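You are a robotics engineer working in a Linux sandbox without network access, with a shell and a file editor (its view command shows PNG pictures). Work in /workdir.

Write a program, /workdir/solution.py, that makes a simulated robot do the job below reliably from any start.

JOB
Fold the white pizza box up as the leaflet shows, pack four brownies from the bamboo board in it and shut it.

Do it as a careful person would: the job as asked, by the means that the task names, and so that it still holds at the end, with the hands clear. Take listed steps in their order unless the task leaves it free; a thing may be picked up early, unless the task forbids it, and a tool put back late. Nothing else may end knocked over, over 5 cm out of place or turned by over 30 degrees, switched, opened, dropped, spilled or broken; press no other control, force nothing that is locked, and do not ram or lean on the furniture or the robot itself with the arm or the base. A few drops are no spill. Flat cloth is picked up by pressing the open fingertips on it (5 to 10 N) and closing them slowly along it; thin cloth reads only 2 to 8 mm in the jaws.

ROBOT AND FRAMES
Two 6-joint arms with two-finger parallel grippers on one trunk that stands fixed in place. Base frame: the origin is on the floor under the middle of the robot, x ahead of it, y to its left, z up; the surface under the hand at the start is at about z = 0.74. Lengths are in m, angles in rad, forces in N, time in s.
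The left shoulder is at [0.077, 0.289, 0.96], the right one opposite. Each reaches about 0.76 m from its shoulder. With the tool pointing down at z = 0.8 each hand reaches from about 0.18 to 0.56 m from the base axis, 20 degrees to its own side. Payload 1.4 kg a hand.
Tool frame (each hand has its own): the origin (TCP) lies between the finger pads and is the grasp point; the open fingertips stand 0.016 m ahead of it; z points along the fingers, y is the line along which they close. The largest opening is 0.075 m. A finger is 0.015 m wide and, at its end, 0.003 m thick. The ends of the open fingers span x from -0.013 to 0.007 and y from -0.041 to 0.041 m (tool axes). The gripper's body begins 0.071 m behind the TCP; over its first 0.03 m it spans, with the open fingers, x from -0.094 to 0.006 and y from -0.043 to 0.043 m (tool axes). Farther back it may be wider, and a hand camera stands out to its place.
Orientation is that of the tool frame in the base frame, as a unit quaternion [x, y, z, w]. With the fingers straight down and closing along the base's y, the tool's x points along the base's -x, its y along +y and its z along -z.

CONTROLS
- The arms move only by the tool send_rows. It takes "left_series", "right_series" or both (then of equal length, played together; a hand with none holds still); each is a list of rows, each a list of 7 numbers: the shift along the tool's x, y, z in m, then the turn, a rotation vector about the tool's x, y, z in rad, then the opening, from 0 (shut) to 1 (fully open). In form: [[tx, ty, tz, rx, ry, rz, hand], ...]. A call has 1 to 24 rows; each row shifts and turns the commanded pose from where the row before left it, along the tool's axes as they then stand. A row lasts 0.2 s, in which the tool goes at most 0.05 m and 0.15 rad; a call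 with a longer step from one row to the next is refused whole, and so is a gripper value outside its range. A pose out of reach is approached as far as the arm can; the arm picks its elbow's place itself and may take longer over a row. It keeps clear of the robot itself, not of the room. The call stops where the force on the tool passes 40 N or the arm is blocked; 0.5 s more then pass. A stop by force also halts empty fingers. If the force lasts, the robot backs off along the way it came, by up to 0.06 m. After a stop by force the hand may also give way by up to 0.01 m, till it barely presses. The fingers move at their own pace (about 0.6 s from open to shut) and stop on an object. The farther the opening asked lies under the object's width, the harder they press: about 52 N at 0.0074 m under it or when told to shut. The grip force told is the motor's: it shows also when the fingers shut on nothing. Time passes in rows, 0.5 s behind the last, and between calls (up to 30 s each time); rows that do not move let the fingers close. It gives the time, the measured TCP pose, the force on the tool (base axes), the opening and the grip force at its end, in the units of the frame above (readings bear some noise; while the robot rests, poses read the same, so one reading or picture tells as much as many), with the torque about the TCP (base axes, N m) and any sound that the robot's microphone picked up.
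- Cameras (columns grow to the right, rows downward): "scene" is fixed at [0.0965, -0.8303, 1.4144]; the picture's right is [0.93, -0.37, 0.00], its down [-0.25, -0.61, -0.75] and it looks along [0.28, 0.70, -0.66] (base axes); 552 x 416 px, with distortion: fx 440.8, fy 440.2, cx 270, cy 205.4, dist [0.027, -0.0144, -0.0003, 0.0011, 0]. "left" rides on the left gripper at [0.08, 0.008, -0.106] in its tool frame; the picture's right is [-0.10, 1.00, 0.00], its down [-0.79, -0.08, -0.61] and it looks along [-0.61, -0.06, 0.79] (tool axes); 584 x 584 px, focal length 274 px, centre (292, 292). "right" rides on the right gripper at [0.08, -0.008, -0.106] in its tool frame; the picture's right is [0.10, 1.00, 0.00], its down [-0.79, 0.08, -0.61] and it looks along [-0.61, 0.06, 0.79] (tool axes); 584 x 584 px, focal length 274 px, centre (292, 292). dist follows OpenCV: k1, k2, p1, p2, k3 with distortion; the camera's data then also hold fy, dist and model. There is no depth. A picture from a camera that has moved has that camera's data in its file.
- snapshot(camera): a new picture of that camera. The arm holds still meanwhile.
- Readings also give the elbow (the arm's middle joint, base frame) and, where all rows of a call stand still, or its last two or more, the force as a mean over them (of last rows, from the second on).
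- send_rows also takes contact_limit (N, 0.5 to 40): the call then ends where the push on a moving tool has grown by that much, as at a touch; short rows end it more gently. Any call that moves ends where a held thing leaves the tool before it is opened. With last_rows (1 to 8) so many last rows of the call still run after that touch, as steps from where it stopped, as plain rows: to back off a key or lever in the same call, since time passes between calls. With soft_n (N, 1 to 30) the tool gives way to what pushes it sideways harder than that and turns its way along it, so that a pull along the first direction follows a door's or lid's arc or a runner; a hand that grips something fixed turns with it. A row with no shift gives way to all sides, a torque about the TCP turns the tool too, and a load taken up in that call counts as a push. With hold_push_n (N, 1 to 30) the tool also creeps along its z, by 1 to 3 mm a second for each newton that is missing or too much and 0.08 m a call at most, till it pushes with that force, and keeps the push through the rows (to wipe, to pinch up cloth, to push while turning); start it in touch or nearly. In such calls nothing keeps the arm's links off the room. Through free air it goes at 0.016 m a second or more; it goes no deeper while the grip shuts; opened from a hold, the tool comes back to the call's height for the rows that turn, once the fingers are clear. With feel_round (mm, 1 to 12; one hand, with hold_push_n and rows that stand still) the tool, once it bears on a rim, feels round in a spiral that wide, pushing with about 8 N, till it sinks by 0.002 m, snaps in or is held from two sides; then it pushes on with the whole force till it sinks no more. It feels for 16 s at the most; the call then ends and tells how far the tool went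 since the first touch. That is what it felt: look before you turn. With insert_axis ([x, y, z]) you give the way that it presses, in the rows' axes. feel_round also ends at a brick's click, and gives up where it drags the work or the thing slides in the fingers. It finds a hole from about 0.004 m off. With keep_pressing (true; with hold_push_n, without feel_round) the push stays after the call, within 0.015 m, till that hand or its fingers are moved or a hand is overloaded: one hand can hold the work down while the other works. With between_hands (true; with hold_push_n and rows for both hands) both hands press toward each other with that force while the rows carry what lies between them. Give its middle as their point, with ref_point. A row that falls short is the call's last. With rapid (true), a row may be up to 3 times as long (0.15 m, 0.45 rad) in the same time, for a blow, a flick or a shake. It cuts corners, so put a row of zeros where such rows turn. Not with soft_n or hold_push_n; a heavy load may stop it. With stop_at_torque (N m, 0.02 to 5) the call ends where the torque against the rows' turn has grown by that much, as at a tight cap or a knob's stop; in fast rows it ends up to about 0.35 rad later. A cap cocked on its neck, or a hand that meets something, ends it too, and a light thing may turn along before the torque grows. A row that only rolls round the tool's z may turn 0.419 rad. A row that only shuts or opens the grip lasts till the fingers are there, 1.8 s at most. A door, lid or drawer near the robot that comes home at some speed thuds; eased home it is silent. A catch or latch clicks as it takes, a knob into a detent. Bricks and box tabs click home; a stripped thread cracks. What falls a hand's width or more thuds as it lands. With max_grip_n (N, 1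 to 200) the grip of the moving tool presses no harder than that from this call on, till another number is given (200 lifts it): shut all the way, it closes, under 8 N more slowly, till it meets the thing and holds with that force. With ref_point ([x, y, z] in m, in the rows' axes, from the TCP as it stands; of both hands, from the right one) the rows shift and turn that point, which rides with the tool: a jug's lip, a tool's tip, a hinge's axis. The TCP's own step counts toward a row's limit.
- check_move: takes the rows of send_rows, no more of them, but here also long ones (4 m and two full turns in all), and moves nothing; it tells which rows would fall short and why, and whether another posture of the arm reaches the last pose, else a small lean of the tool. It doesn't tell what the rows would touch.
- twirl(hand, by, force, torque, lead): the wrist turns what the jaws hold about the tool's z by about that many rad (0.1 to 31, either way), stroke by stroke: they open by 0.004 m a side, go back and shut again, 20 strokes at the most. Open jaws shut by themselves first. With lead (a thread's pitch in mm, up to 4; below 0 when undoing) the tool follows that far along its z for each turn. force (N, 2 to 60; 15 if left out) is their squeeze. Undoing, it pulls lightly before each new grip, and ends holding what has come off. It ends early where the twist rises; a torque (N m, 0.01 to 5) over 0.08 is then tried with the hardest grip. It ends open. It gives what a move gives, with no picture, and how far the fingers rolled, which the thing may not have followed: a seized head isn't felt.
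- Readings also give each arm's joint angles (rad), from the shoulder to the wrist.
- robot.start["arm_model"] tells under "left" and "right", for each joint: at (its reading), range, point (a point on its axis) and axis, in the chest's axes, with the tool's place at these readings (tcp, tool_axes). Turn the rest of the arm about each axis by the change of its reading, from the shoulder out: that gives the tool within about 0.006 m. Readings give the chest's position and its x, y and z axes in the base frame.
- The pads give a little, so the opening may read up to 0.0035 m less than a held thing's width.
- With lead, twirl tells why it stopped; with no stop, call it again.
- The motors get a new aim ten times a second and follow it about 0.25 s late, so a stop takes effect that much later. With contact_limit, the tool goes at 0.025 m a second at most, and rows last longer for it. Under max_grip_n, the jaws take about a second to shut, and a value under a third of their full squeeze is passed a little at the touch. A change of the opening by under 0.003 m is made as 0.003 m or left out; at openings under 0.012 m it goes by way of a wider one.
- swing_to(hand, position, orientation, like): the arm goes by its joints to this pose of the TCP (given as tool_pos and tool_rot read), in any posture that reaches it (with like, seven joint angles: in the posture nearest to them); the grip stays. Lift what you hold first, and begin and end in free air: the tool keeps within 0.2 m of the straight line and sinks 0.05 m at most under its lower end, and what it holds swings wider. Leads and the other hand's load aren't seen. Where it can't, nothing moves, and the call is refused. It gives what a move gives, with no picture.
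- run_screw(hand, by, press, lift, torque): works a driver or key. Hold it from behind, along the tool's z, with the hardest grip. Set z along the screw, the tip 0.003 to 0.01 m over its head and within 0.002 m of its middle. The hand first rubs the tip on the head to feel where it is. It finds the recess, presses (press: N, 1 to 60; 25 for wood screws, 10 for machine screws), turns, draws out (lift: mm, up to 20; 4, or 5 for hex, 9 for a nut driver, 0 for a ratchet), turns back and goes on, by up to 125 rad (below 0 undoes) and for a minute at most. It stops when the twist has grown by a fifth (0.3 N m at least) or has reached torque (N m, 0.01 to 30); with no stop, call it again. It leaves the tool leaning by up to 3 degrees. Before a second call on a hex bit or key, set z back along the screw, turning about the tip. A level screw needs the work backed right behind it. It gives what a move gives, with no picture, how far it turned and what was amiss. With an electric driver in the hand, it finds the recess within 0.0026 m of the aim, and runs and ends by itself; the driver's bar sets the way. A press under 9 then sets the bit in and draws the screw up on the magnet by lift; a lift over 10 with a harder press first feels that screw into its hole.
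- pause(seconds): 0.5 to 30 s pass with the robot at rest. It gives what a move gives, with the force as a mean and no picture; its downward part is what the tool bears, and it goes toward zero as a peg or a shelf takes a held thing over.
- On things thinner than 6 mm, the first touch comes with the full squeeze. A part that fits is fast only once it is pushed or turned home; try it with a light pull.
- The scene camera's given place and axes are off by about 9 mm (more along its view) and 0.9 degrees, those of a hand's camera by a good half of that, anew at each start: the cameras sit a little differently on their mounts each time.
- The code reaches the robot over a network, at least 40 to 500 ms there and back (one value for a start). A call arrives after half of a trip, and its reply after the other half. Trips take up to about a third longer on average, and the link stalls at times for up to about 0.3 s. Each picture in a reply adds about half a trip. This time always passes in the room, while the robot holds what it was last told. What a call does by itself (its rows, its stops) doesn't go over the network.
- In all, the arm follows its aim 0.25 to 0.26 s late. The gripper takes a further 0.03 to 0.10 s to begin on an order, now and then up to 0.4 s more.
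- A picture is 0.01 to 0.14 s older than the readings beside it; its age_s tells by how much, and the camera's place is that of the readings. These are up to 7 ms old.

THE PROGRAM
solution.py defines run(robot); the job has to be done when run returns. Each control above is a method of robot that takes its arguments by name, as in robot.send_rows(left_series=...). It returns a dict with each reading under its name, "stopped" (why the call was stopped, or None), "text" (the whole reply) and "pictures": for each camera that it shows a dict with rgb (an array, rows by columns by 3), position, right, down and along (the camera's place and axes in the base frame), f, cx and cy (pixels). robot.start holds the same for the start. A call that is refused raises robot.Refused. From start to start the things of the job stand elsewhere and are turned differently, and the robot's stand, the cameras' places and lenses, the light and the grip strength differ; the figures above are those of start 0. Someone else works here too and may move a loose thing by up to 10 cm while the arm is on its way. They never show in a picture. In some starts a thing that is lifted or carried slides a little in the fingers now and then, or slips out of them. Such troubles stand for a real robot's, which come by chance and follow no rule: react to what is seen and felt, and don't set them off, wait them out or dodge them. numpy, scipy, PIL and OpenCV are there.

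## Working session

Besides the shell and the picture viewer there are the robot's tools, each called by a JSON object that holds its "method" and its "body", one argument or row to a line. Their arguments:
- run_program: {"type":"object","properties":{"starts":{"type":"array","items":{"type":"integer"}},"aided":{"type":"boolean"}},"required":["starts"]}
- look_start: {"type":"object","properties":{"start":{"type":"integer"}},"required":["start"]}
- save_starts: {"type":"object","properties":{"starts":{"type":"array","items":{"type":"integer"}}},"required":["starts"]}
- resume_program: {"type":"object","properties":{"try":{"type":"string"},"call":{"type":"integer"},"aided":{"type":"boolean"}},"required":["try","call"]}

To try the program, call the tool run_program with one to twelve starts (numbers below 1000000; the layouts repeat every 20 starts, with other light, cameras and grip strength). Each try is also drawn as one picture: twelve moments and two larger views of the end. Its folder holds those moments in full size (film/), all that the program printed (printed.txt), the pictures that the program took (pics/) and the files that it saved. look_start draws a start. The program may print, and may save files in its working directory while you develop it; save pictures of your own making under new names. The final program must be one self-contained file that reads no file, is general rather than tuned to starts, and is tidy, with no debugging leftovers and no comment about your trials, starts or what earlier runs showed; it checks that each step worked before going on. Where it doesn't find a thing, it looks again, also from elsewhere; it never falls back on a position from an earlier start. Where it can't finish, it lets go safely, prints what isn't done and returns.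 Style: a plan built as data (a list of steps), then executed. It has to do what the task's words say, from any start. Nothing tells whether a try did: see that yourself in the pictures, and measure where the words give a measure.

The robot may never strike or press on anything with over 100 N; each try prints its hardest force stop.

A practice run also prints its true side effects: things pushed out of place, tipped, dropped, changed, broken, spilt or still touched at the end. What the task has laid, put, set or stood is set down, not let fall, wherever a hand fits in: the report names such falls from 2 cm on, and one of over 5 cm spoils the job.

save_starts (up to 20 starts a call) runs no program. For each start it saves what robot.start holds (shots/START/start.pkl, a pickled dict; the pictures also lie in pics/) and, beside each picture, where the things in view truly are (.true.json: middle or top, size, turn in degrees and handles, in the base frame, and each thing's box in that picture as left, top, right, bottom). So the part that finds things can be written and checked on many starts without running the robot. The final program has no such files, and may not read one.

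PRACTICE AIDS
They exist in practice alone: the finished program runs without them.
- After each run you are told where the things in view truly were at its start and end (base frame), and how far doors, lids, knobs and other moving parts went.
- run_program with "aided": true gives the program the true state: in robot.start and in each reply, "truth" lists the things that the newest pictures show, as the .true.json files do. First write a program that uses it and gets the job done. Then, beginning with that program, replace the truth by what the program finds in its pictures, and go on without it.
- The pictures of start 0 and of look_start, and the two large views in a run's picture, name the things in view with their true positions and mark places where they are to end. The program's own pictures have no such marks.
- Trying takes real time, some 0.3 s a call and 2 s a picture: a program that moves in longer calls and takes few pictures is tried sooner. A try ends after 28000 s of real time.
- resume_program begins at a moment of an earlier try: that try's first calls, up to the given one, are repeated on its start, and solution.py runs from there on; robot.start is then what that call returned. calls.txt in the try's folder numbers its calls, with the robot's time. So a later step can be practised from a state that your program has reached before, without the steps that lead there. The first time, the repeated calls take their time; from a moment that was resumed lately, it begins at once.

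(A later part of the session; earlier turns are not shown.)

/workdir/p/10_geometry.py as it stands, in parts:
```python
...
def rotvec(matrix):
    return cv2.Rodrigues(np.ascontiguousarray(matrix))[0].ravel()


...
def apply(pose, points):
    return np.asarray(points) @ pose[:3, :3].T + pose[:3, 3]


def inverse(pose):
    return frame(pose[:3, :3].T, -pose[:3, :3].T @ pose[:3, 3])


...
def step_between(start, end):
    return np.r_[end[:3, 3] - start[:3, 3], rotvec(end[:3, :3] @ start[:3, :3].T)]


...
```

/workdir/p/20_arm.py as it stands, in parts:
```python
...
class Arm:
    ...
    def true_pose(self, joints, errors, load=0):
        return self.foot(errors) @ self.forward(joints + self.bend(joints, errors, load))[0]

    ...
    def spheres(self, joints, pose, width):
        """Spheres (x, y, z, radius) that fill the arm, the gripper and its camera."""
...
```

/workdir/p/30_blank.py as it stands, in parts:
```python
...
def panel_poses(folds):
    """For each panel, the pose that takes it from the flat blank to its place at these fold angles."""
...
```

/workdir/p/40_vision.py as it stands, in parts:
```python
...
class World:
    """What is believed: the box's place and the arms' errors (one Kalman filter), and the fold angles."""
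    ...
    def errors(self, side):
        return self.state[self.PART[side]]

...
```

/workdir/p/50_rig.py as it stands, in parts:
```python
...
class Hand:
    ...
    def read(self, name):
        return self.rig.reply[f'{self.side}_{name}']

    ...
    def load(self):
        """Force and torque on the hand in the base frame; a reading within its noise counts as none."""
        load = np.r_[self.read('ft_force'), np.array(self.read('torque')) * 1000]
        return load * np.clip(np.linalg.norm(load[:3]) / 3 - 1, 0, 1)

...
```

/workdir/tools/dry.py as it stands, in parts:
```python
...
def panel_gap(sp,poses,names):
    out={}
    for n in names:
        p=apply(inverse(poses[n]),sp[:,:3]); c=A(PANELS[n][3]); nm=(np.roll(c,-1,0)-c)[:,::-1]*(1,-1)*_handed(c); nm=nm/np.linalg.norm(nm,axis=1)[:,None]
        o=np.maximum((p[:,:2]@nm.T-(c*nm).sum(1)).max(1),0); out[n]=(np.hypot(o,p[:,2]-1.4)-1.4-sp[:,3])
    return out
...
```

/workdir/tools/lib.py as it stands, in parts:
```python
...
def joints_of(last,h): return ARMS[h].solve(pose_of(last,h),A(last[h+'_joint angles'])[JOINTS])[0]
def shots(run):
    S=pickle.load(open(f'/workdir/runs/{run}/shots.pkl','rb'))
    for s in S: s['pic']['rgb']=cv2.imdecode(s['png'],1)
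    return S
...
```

{"method": "resume_program", "body": {
  "try": "060_start8",
  "call": 458
}}

```text
start 8: the program ran to its end; ended at 901 s after 2 calls; force stops 0; side effects: bake box front is still touched; bake box inner is still touched; bake box right back ear is still touched; picture: runs/061_start8/film.png
truly, at the start (base frame, m): white pizza box middle [0.376, -0.173, 0.741], turned -176.0 degrees; brownie middle [0.345, 0.077, 0.762], turned -82.0 degrees; white pizza box inside top [0.376, -0.175, 0.743], turned -176.0 degrees; brownie middle [0.415, 0.176, 0.762], turned -84.0 degrees; brownie middle [0.331, 0.161, 0.762], turned -75.0 degrees; brownie middle [0.43, 0.091, 0.762], turned -77.0 degrees; white pizza box front wall middle [0.368, -0.058, 0.741], turned to -0.0 degrees (shut 90.0, open 0.0); white pizza box right front ear middle [0.258, -0.064, 0.741], turned to -0.0 degrees (shut 90.0, open 0.0); white pizza box wall top middle [0.366, -0.031, 0.741], turned to -0.0 degrees (shut 90.0, open 0.0); white pizza box right side middle [0.266, -0.181, 0.741], turned to 0.0 degrees (shut 90.0, open 0.0); white pizza box inner wall middle [0.364, -0.004, 0.741], turned to 0.0 degrees (shut 90.0, open 0.0); bamboo board middle [0.381, 0.126, 0.746], turned -79.0 degrees; white pizza box left front ear middle [0.478, -0.048, 0.741], turned to -0.0 degrees (shut 90.0, open 0.0); white pizza box left side middle [0.487, -0.166, 0.741], turned to 0.0 degrees (shut 90.0, open 0.0); white pizza box back wall middle [0.384, -0.289, 0.741], turned to -0.0 degrees (shut 90.0, open 0.0); white pizza box right back ear middle [0.274, -0.296, 0.741], turned to 0.0 degrees (shut 90.0, open 0.0)
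truly, at the end (base frame, m): white pizza box middle [0.382, -0.161, 0.741], turned -175.0 degrees; brownie middle [0.345, 0.077, 0.762], turned -82.0 degrees; white pizza box inside top [0.382, -0.162, 0.743], turned -175.0 degrees; brownie middle [0.415, 0.176, 0.762], turned -84.0 degrees; brownie middle [0.331, 0.161, 0.762], turned -75.0 degrees; brownie middle [0.43, 0.091, 0.762], turned -77.0 degrees; white pizza box inner wall middle [0.374, -0.079, 0.771], turned to 125.1 degrees (shut 90.0, open 0.0); white pizza box front wall middle [0.373, -0.07, 0.766], turned to 90.5 degrees (shut 90.0, open 0.0); white pizza box right front ear middle [0.317, -0.078, 0.765], turned to 90.0 degrees (shut 90.0, open 0.0); white pizza box wall top middle [0.374, -0.073, 0.792], turned to 45.7 degrees (shut 90.0, open 0.0); white pizza box back wall middle [0.393, -0.276, 0.742], turned to 0.0 degrees (shut 90.0, open 0.0); white pizza box right back ear middle [0.332, -0.253, 0.765], turned to 93.1 degrees (shut 90.0, open 0.0); white pizza box left back ear middle [0.449, -0.245, 0.765], turned to 86.7 degrees (shut 90.0, open 0.0); white pizza box left front ear middle [0.43, -0.068, 0.765], turned to 90.0 degrees (shut 90.0, open 0.0); white pizza box right side middle [0.297, -0.169, 0.766], turned to 91.9 degrees (shut 90.0, open 0.0); white pizza box left side middle [0.467, -0.153, 0.766], turned to 91.7 degrees (shut 90.0, open 0.0)
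truly, parts that move: white pizza box front wall turns from 90 (shut) to 0 (open) degrees: -0 at the start, -0.5 to 99.5 on the way, 90.5 at the end; white pizza box right front ear turns from 90 (shut) to 0 (open) degrees: -0 at the start, -0 to 130.6 on the way, 90 at the end; white pizza box wall top turns from 90 (shut) to 0 (open) degrees: -0 at the start, -0 to 51.3 on the way, 45.7 at the end; white pizza box right side turns from 90 (shut) to 0 (open) degrees: 0 at the start, 0 to 92 on the way, 91.9 at the end; white pizza box inner wall turns from 90 (shut) to 0 (open) degrees: 0 at the start, -0.2 to 125.1 on the way, 125.1 at the end; white pizza box left front ear turns from 90 (shut) to 0 (open) degrees: -0 at the start, -0 to 149.7 on the way, 90 at the end; white pizza box left side turns from 90 (shut) to 0 (open) degrees: 0 at the start, 0 to 92 on the way, 91.7 at the end; white pizza box back wall turns from 90 (shut) to 0 (open) degrees: -0 at the start, -0.1 to 0.4 on the way, 0 at the end
start [[0.3868, -0.2375, 0.7958], [0.8, 0.9, 1.4], [0.3484, -0.0657, 0.7686], [-0.4, 0.3, 0.2]] stopped in row 4 (left hand): the held thing left the tool; the commanded pose is now the measured one
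pause [[0.387, -0.2388, 0.7933], [0.3, -0.3, 3.7], [0.3484, -0.0658, 0.7684], [0.5, -0.2, 1.4]] None
zero R [[0.387, -0.2388, 0.7933], [0.6, -0.6, 4.2], [0.3484, -0.0658, 0.7684], [0.8, -0.3, 0.4]] None
```

```bash
cd /workdir; cat runs/061*/printed.txt | tail; cat runs/061*/calls.txt | tail -5;  grep -n -i 'left the\|stopped' runs/060_start8/calls.txt | head
```

```text
start [[0.3868, -0.2375, 0.7958], [0.8, 0.9, 1.4], [0.3484, -0.0657, 0.7686], [-0.4, 0.3, 0.2]] stopped in row 4 (left hand): the held thing left the tool; the commanded pose is now the measured one
pause [[0.387, -0.2388, 0.7933], [0.3, -0.3, 3.7], [0.3484, -0.0658, 0.7684], [0.5, -0.2, 1.4]] None
zero R [[0.387, -0.2388, 0.7933], [0.6, -0.6, 4.2], [0.3484, -0.0658, 0.7684], [0.8, -0.3, 0.4]] None
456 893.0 s send_rows
457 895.3 s send_rows
458 897.5 s send_rows
459 899.3 s pause
460 900.4 s send_rows
```

```bash
cd /workdir; cat > tmp/t.py <<'E'
exec(open('tools/lib.py').read())
S={s['n']:s for s in shots('060_start8')}
print(S[180]['last']['right_tool_pos'],S[180]['last']['right_ft_force'])
D=pickle.load(open('runs/060_start8/data.pkl','rb'))
for d in D:
    if d[1].startswith(('press_b','seat','travel:seat')): print(d[1],d[3][:3,3],d[4][:3,3],np.degrees(step_between(d[3],d[4])[3:]),d[6])
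# pin clearance
exec(open('tools/dry.py').read())
s=S[131]; q=joints_of(s['last'],'right'); w=World(); w.state=s['state'].copy(); w.state[:3]=386,-205,4
P=ARMS['right'].true_pose(q,w.errors('right')); sp=ARMS['right'].spheres(q,inverse(w.box)@P,0)[:39]
f=dict(s['ang']); f['far wall']=55
for k,v in panel_gap(sp,panel_poses(f),['far wall','far back ear','near back ear']).items(): print(k,v.min(),v.argmin(),sp[v.argmin()])
E
python3 tmp/t.py
```

```text
[0.3865, -0.2417, 0.7869] [1.0, -1.1, 26.7]
press_bac [ 419.45 -236.76  811.2 ] [ 419.8 -234.   818.6] [ 1.31  0.18 -0.01] [-1.7, -0.1, 4.7]
press_bac [ 379.72 -251.28  769.8 ] [ 387.7 -239.9  791.6] [ 6.35 -1.08 -1.91] [3.1, -0.1, 11.5]
press_bac [ 380.89 -277.3   737.81] [ 386.5 -242.3  786.9] [16.95  0.83 -4.07] [1.1, -0.2, 29.8]
seat_tabs [ 387.2  -238.61  802.51] [ 386.7 -243.1  794.5] [-2.13 -0.23  0.33] [1.8, -0.7, -2.0]
seat_tabs [ 387.84 -248.59  847.51] [ 387.  -250.   839.5] [-2.68  0.09  0.37] [0.2, 1.1, -1.4]
travel:seat_tabs [449.44 -67.89 828.97] [453.2 -69.8 809.9] [-2.84 -1.33  0.18] [6.5, 0.9, 0.1]
far wall 46.67906480716749 37 [ 72.12 -93.67  91.98  18.  ]
far back ear 8.443233868832216 24 [  65.27 -113.85   80.95   18.  ]
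near back ear 29.988451082333576 18 [  9.56 -66.92  39.48  16.75]
```

```bash
cd /workdir; cat > tmp/t.py <<'E'
exec(open('tools/lib.py').read())
S={s['n']:s for s in shots('060_start8')}
s=S[124]; w=World(); w.state=s['state'].copy(); w.state[:3]=s['after']
D=pickle.load(open('runs/060_start8/data.pkl','rb')); ax=att(-20,75,28)
for d in D:
    if d[0]=='raise_front' and 'pinned' in d[1] or 'raise_front'==d[0] and d[2]=='right' and 'slide' not in d[1]:
        ld=np.r_[d[6],A(d[7])*1000]; P=inverse(w.box)@ARMS['right'].true_pose(d[5],w.errors('right'),ld)
        print(d[1],apply(P,TIP),np.degrees(rotvec(P[:3,:3]@ax.T)),d[6],d[7])
E
python3 tmp/t.py
```

```text
travel:centre [ 13.78 -34.69  77.14] [-28.25   1.95  22.11] [3.0, 1.0, -0.6] [0.02, -0.01, -0.06]
travel:centre [  1.81 -15.76  75.44] [-28.43   4.07  15.91] [-0.3, -0.2, -0.2] [-0.01, 0.01, 0.02]
travel:centre [ -1.16 -14.23  77.65] [-28.24   4.19  14.77] [0.0, 1.1, -0.6] [0.01, -0.02, -0.06]
travel:__enter__ [  3.96 -51.88  79.78] [-0.75  0.17 -0.43] [2.0, 0.3, -0.9] [-0.05, 0.02, 0.01]
land:__enter__ [  7.79 -27.33  13.47] [0.43 0.37 0.3 ] [-0.5, -0.8, 4.8] [-0.22, -0.27, -0.1]
land:__enter__ [  5.51 -25.75   6.88] [0.61 0.85 0.43] [-2.7, 0.6, 2.9] [-0.1, -0.17, -0.05]
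land:__enter__ [  6.92 -30.65   3.67] [-1.39  0.93  0.46] [0.4, -0.9, 11.9] [-0.06, -0.16, -0.04]
land:__enter__ [  6.72 -29.38   5.05] [-0.36  0.69  0.21] [-0.9, 3.5, 27.4] [-0.07, -0.24, 0.01]
ease_off:__exit__ [  8.36 -32.8    8.94] [-1.05  0.93  0.44] [0.6, 0.0, -0.8] [-0.03, -0.02, 0.0]
ease_off:__exit__ [  8.27 -32.72   8.98] [-1.03  0.98  0.42] [0.4, -0.1, -0.7] [0.0, -0.01, -0.03]
__exit__ [ 29.77 -48.66  86.78] [-0.71  0.52 -1.67] [-0.6, 0.2, -1.5] [-0.05, -0.03, -0.03]
travel:park [ -96.87 -148.15  214.75] [-28.9    3.54  25.8 ] [1.9, 0.3, 0.7] [0.03, 0.0, -0.05]
```

```bash
cd /workdir; ls; wc -l p/* w/* tools/*; cat b lg
```

```text
__pycache__
b
build.sh
dev
full.txt
lg
old
p
pics
runs
shots
solution.py
start0
tmp
tools
w
    97 p/10_geometry.py
    85 p/20_arm.py
   124 p/30_blank.py
   301 p/40_vision.py
   194 p/50_rig.py
   152 p/60_basics.py
   109 p/70_flaps.py
    85 p/75_ears.py
   180 p/80_front.py
    25 w/base.py
   153 w/ctl.py
    44 w/kin.py
     3 w/model.py
    39 w/s1.py
    50 w/s2.py
    27 w/s3.py
    49 w/s4.py
    54 w/s5.py
    15 w/s6.py
    18 w/s8.py
    11 w/s9.py
   145 w/vis.py
    10 tools/balls.py
     8 tools/d
    50 tools/dry.py
     0 tools/extra.py
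    14 tools/full.py
    92 tools/hook.py
    29 tools/lib.py
    28 tools/pick.py
     5 tools/z.py
  2196 total
#!/bin/bash
# ./b "STEPS expr" [run:n | run:stepname-prefix ...]
cd /workdir; cat p/*.py tools/hook.py tools/extra.py > solution.py
STEPS="$1"; shift
[ -n "$1" ] && python3 - "$@" <<'Q'
import sys,pickle,glob,re
out=[]
for arg in sys.argv[1:]:
    r,n=arg.split(':'); r=r.replace('_','_start') if 'start' not in r else r
    d=sorted(glob.glob(f'runs/{r}')+glob.glob(f'runs/{r}_*'))[0]; S=pickle.load(open(d+'/states.pkl','rb'))
    if not n.isdigit(): n=[re.search(r'@(\d+)',l)[1] for l in open(d+'/log.txt') if l.startswith('== '+n)][0]
    n=int(n); last=int(open(d+'/calls.txt').read().strip().split('\n')[-1].split()[0])
    out.append(S[n]); print('resume',d[5:],last-S['n']+n)
open('solution.py','a').write(f'STATE={out!r}\n')
Q
[ -n "$STEPS" ] && echo "STEPS=[$STEPS]" >> solution.py; python3 -m py_compile solution.py
#!/bin/bash
# ./lg run [from-pattern] [exclude regex]
f=$(ls -d runs/$1* | tail -1)/log.txt
awk -v p="$2" 'p==""||$0~p{f=1} f' $f | grep -vE "${3:-^$}" | sed -E 's/ sd\([^)]*\)//; s/ +\| *$//; s/  +/ /g; s/-0([,)])/0\1/g; s/ r\(0,0,0\)//' | cut -c1-140
```

```bash
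cd /workdir; cat p/10_geometry.py p/20_arm.py p/30_blank.py
```

```text
"""Folds a flat pizza box blank, packs four brownies into it and shuts it.

Lengths are in mm, angles in degrees (joints and rotation vectors in rad), forces in N. Places are given in the box
frame: its origin lies on the table under the middle of the floor panel, u points to the far wall, v to the front
wall and z up. The hand cameras match the card's edges to a model of the blank. That calibrates the arms, locates the
box and measures the folds.
"""
import re
from contextlib import contextmanager

import cv2
import numpy as np

TABLE = 740.0
UP = np.array([0.0, 0.0, 1.0])


class Setback(Exception):
    """A step did not go as planned."""


# ---------------------------------------------------------------- geometry

def vec(*values):
    return np.array(values, float)


def sin(degrees):
    return np.sin(np.radians(degrees))


def cos(degrees):
    return np.cos(np.radians(degrees))


def rotation(vector):
    return cv2.Rodrigues(np.asarray(vector, float))[0]


def rotvec(matrix):
    return cv2.Rodrigues(np.ascontiguousarray(matrix))[0].ravel()


def rx(degrees):
    return rotation([np.radians(degrees), 0, 0])


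def ry(degrees):
    return rotation([0, np.radians(degrees), 0])


def rz(degrees):
    return rotation([0, 0, np.radians(degrees)])


def att(face, azimuth=0, tilt=0):
    """Attitude of a hand: fingers down with the camera looking toward `face`, then tips swung toward `azimuth`."""
    return rz(azimuth) @ ry(-tilt) @ rz(face - azimuth) @ np.diag([-1.0, 1.0, -1.0])


def frame(axes, origin):
    pose = np.eye(4)
    pose[:3, :3], pose[:3, 3] = axes, origin
    return pose


def squared_up(axes):
    left, _, right = np.linalg.svd(axes)
    return left @ right


def apply(pose, points):
    return np.asarray(points) @ pose[:3, :3].T + pose[:3, 3]


def inverse(pose):
    return frame(pose[:3, :3].T, -pose[:3, :3].T @ pose[:3, 3])


def nudged(pose, step):
    """The pose shifted by step[:3] and turned about its origin by step[3:], both in the outer axes."""
    return frame(rotation(step[3:6]) @ pose[:3, :3], pose[:3, 3] + step[:3])


def step_between(start, end):
    return np.r_[end[:3, 3] - start[:3, 3], rotvec(end[:3, :3] @ start[:3, :3].T)]


def on_table(x, y, yaw):
    return frame(rz(yaw), (x, y, TABLE))


def between(start, end, count):
    """Evenly spaced values after `start`, up to `end`."""
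    return list(np.linspace(start, end, count + 1)[1:])


# ---------------------------------------------------------------- arms

JOINTS = [0, 1, 3, 4, 5, 6]
SERVO_STIFFNESS = vec(250, 350, 350, 20, 12, 10) * 1000      # N mm per rad between command and reading
FLEX = vec(0.5, 0.5, 1.5, 12, 14, 14) * 1e-6                 # rad per N mm between reading and true angle
HAND_WEIGHT, HAND_CENTRE = 9.8, vec(-40, 0, -120)
# Unknowns of each arm: joint offsets (6), shift (3) and lean (2) of its foot, shift (3) and turn (3) of its camera.
ERROR_MEAN = np.r_[np.zeros(9), 0.005, -0.017, np.zeros(6)]
ERROR_SPREAD = np.r_[np.radians([1, 1, 1, 2.5, 2.5, 5]), 8, 8, 4, 0.008, 0.008, 5, 5, 5, 0.008, 0.008, 0.008]


class Arm:
    """Kinematics of one arm, and how its true hand departs from the readings."""

    def __init__(self, model, chest):
        self.home = np.array(model['at'])[JOINTS]
        self.limits = np.array(model['range'])[JOINTS]
        self.points = apply(chest, np.array(model['point'])[JOINTS] * 1000)
        axes = np.array(model['axis'])[JOINTS] @ chest[:3, :3].T
        self.axes = axes / np.linalg.norm(axes, axis=1)[:, None]
        self.tool = chest @ frame(squared_up(np.array(model['tool_axes']).T), np.array(model['tcp']) * 1000)

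    def forward(self, joints):
        """Tool pose, Jacobian and a point on each joint's axis."""
        pose, points, axes = np.eye(4), [], []
        for point, axis, angle in zip(self.points, self.axes, joints - self.home):
            points.append(apply(pose, point))
            axes.append(pose[:3, :3] @ axis)
            turn = rotation(axis * angle)
            pose = pose @ frame(turn, point - turn @ point)
        pose, points, axes = pose @ self.tool, np.array(points), np.array(axes)
        return pose, np.vstack([np.cross(axes, pose[:3, 3] - points).T, axes.T]), points

    def solve(self, pose, joints=None):
        """Joint angles for a tool pose, and their margin to the limits (negative when out of reach)."""
        joints = self.home if joints is None else joints
        scale = vec(1, 1, 1, 200, 200, 200)
        for _ in range(60):
            now, jacobian, _ = self.forward(joints)
            error, jacobian = step_between(now, pose) * scale, jacobian * scale[:, None]
            if np.linalg.norm(error) < 0.02:
                break
            step = np.linalg.solve(jacobian.T @ jacobian + 10 * np.eye(6), jacobian.T @ error)
            joints = joints + step * min(1, 0.3 / np.abs(step).max())
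        margin = np.minimum(joints - self.limits[:, 0], self.limits[:, 1] - joints).min()
        return joints, margin if np.linalg.norm(error) < 1 else -1

    def foot(self, errors):
        turn = rotation([errors[9], errors[10], 0])
        return frame(turn, errors[6:9] + self.points[0] - turn @ self.points[0])

    def bend(self, joints, errors, load):
        """What each joint truly has beyond its reading, under a load (force and torque) on the tool."""
        pose, jacobian, _ = self.forward(joints)
        weight = -HAND_WEIGHT * UP
        return errors[:6] + FLEX * (jacobian.T @ (load + np.r_[weight, np.cross(pose[:3, :3] @ HAND_CENTRE, weight)]))

    def true_pose(self, joints, errors, load=0):
        return self.foot(errors) @ self.forward(joints + self.bend(joints, errors, load))[0]

    def command(self, pose, errors, push):
        """Pose to command so that the hand truly is at `pose` while it exerts `push` (force and torque)."""
        joints, _ = self.solve(inverse(self.foot(errors)) @ pose)
        give = self.forward(joints)[1].T @ push / SERVO_STIFFNESS
        return self.forward(joints - self.bend(joints, errors, -push) + give)[0]

    def spheres(self, joints, pose, width):
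        """Spheres (x, y, z, radius) that fill the arm, the gripper and its camera."""
        def chain(start, end, count):
            return list(np.linspace(start, end, count))

        hand = chain((-44, 0, -110, 40), (-44, 0, -170, 34), 3) + [(85, 0, -114, 24), (30, 0, -125, 16)]
        hand += chain((-12, -36, -88, 22), (-12, 36, -88, 22), 5) + chain((-8, -16, -76, 15), (-8, 16, -76, 15), 3)
        for side in (-1, 1):
            y = side * width / 2
            hand += chain((2, y + side, 11, 5), (-4, y + side * 4, -8, 10), 4)
            hand += chain((-8, y + side * 6, -20, 14), (-18, y + side * 12, -62, 25), 5)
            hand += [(x, side * 36, -88, 20) for x in (-80, -44)] + [(x, y + side * 12, -80, 18) for x in (-78, -46)]
        hand = np.array(hand)
        hand[:, :3] = apply(pose, hand[:, :3])
        at = self.forward(joints)[2]
        links = [chain(np.r_[at[i], radius], np.r_[at[i + 1], radius], 7) for i, radius in ((1, 50), (2, 45), (3, 42))]
        return np.vstack([hand, *links])


# ---------------------------------------------------------------- the blank

CARD = 2.8


def _panels():
    """name: (parent, point on its crease, axis of its crease, outline, numbers of the outline's cut sides)."""
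    panels = {
        'floor': (None, None, None, [(-86.5, -91.5), (86.5, -91.5), (86.5, 91.5), (-86.5, 91.5)], ()),
        'front': ('floor', (0, 91.5), (1, 0), [(-88.8, 91.5), (88.8, 91.5), (88.8, 139.7), (-88.8, 139.7)], (1, 3)),
        'rim': ('front', (0, 139.7), (1, 0), [(-84.6, 139.7), (84.6, 139.7), (84.6, 146.5), (-84.6, 146.5)], (1, 3)),
        'inner': ('rim', (0, 146.5), (1, 0), [(-84.6, 146.5), (84.6, 146.5), (81.2, 192.8), (-81.2, 192.8)], (1, 3)),
        'back': ('floor', (0, -91.5), (-1, 0), [(86.5, -91.5), (-86.5, -91.5), (-86.5, -140), (86.5, -140)], (1, 3)),
        'lid': ('back', (0, -140), (-1, 0), [(81.2, -140), (-81.2, -140), (-81.2, -313.4), (81.2, -313.4)], ()),
        'flap': ('lid', (0, -313.4), (-1, 0), [(77.7, -313.4), (-77.7, -313.4), (-66, -353.3), (66, -353.3)],
                 (1, 2, 3)),
    }
    halves = {
        'wall': ('floor', (86.5, 0), (0, -1), [(86.5, 88.2), (86.5, -88.2), (135, -88.2), (135, 88.2)], (2,)),
        'front ear': ('wall', (0, 88.2), (1, 0),
                      [(90.5, 88.2), (133, 88.2), (133, 128.2), (123, 148.2), (90.5, 148.2)], (1, 2, 3, 4)),
        'back ear': ('wall', (0, -88.2), (-1, 0),
                     [(133, -88.2), (90.1, -88.2), (90.1, -144.2), (123, -144.2), (133, -124.2)], (1, 2, 3, 4)),
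        'wing': ('lid', (81.2, 0), (0, -1),
                 [(81.2, -145.8), (81.2, -307.6), (122.4, -291.3), (122.4, -190), (109, -165.5), (100.5, -155.4),
                  (91.4, -148.8)], (1, 2, 3, 4, 5, 6)),
    }
    for side, sign in (('far', 1), ('near', -1)):
        for name, (parent, point, axis, outline, cut) in halves.items():
            parent = f'{side} {parent}' if parent in halves else parent
            panels[f'{side} {name}'] = (parent, (sign * point[0], point[1]), (axis[0], sign * axis[1]),
                                        [(sign * u, v) for u, v in outline], cut)
    return panels


PANELS = _panels()
NAMES = list(PANELS)
HINGES = NAMES[1:]


def _handed(outline):
    """1 for an outline that runs anticlockwise, else -1."""
    (a, b), (c, d) = np.subtract(outline[1], outline[0]), np.subtract(outline[2], outline[1])
    return np.sign(a * d - b * c)


def _edge_samples():
    """Points along the cuts and creases of the flat blank: place, outward normal, panel number, crease or not."""
    lines = [('inner', (a, v), (b, v), 1, False)
             for a, b, v in ((81, 66, 192.8), (64, 32, 195.6), (31, -31, 192.8), (-32, -64, 195.6), (-66, -81, 192.8))]
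    for a, b in ((29.7, 66), (-66, -29.7)):
        lines += [('floor', (b, 82.7), (a, 82.7), 1, False), ('floor', (a, 87), (b, 87), 1, False)]
    for name in HINGES:
        outline, cut = PANELS[name][3:]
        lines += [(name, outline[i], outline[(i + 1) % len(outline)], _handed(outline), i == 0) for i in (0, *cut)]
    samples = []
    for name, start, end, handed, crease in lines:
        length = np.linalg.norm(np.subtract(end, start))
        along = np.subtract(end, start) / length
        for distance in np.arange(2.5, length - 1, 3.0):
            samples.append((*(start + distance * along), *(handed * along[::-1] * (1, -1)), NAMES.index(name), crease))
    samples = np.array(samples)
    return samples[:, :2], samples[:, 2:4], samples[:, 4].astype(int), samples[:, 5] > 0


EDGE_PLACE, EDGE_NORMAL, EDGE_PANEL, EDGE_IS_CREASE = _edge_samples()


def carried_by(hinge):
    """Which edge samples move with a hinge."""
    def hangs_on(name):
        return name is not None and (name == hinge or hangs_on(PANELS[name][0]))

    return np.array([hangs_on(name) for name in NAMES])[EDGE_PANEL]


def panel_poses(folds):
    """For each panel, the pose that takes it from the flat blank to its place at these fold angles."""
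    poses = {'floor': np.eye(4)}
    for name in HINGES:
        parent, point, axis = PANELS[name][:3]
        turn, centre = rotation(vec(*axis, 0) * np.radians(folds[name])), vec(*point, CARD / 2)
        poses[name] = poses[parent] @ frame(turn, centre - turn @ centre)
    return poses


def crossings(poses, eye, points):
    """For each panel and point: how far beyond the point the ray from the eye crosses the panel (nan if not)."""
    beyond = np.full((len(NAMES), len(points)), np.nan)
    for row, name in zip(beyond, NAMES):
        flat = inverse(poses[name])
        origin = apply(flat, eye)
        rays = apply(flat, points) - origin
        share = (CARD / 2 - origin[2]) / (rays[:, 2] + 1e-9)
        corners = np.array(PANELS[name][3])
        normals = (np.roll(corners, -1, 0) - corners)[:, ::-1] * (1, -1) * _handed(corners)
        outside = (origin[:2] + share[:, None] * rays[:, :2]) @ normals.T - (corners * normals).sum(1)
        hit = (outside < np.linalg.norm(normals, axis=1)).all(1) & (share > 0)
        row[hit] = ((share - 1) * np.linalg.norm(rays, axis=1))[hit]
    return beyond


class Outline:
    """The edge samples of the folded blank as they face an eye."""

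    def __init__(self, folds, eye):
        self.poses = panel_poses(folds)
        poses = np.array([self.poses[name] for name in NAMES])[EDGE_PANEL]
        face = poses[:, :3, 2]
        self.outward = np.einsum('nij,nj->ni', poses[:, :3, :2], EDGE_NORMAL)
        self.along = np.cross(face, self.outward)
        middle = np.einsum('nij,nj->ni', poses[:, :3, :2], EDGE_PLACE) + poses[:, :3, 3] + face * CARD / 2
        facing = ((eye - middle) * face).sum(1) / np.linalg.norm(eye - middle, axis=1)
        fold = np.array([folds.get(name, 0) for name in NAMES])[EDGE_PANEL]
        ridge = self.outward * sin(fold / 2)[:, None] - face * cos(fold / 2)[:, None]
        self.points = middle + CARD / 2 * np.where(EDGE_IS_CREASE[:, None], ridge, face * np.sign(facing)[:, None])
        beyond = crossings(self.poses, eye, self.points)
        beyond[EDGE_PANEL, np.arange(len(fold))] = np.nan
        hidden = (beyond < np.where(EDGE_IS_CREASE, -6, -1)).any(0)
        self.shown = ~hidden & np.where(EDGE_IS_CREASE, (fold > 45) & (facing < -0.12), np.abs(facing) > 0.12)
        self.white = ~EDGE_IS_CREASE & (facing > 0) & (face[:, 2] > 0.7)     # surely brighter than what lies outside
        self.weight = np.where(EDGE_IS_CREASE, 0.3, np.where(self.white, 1.0, 0.5))
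```

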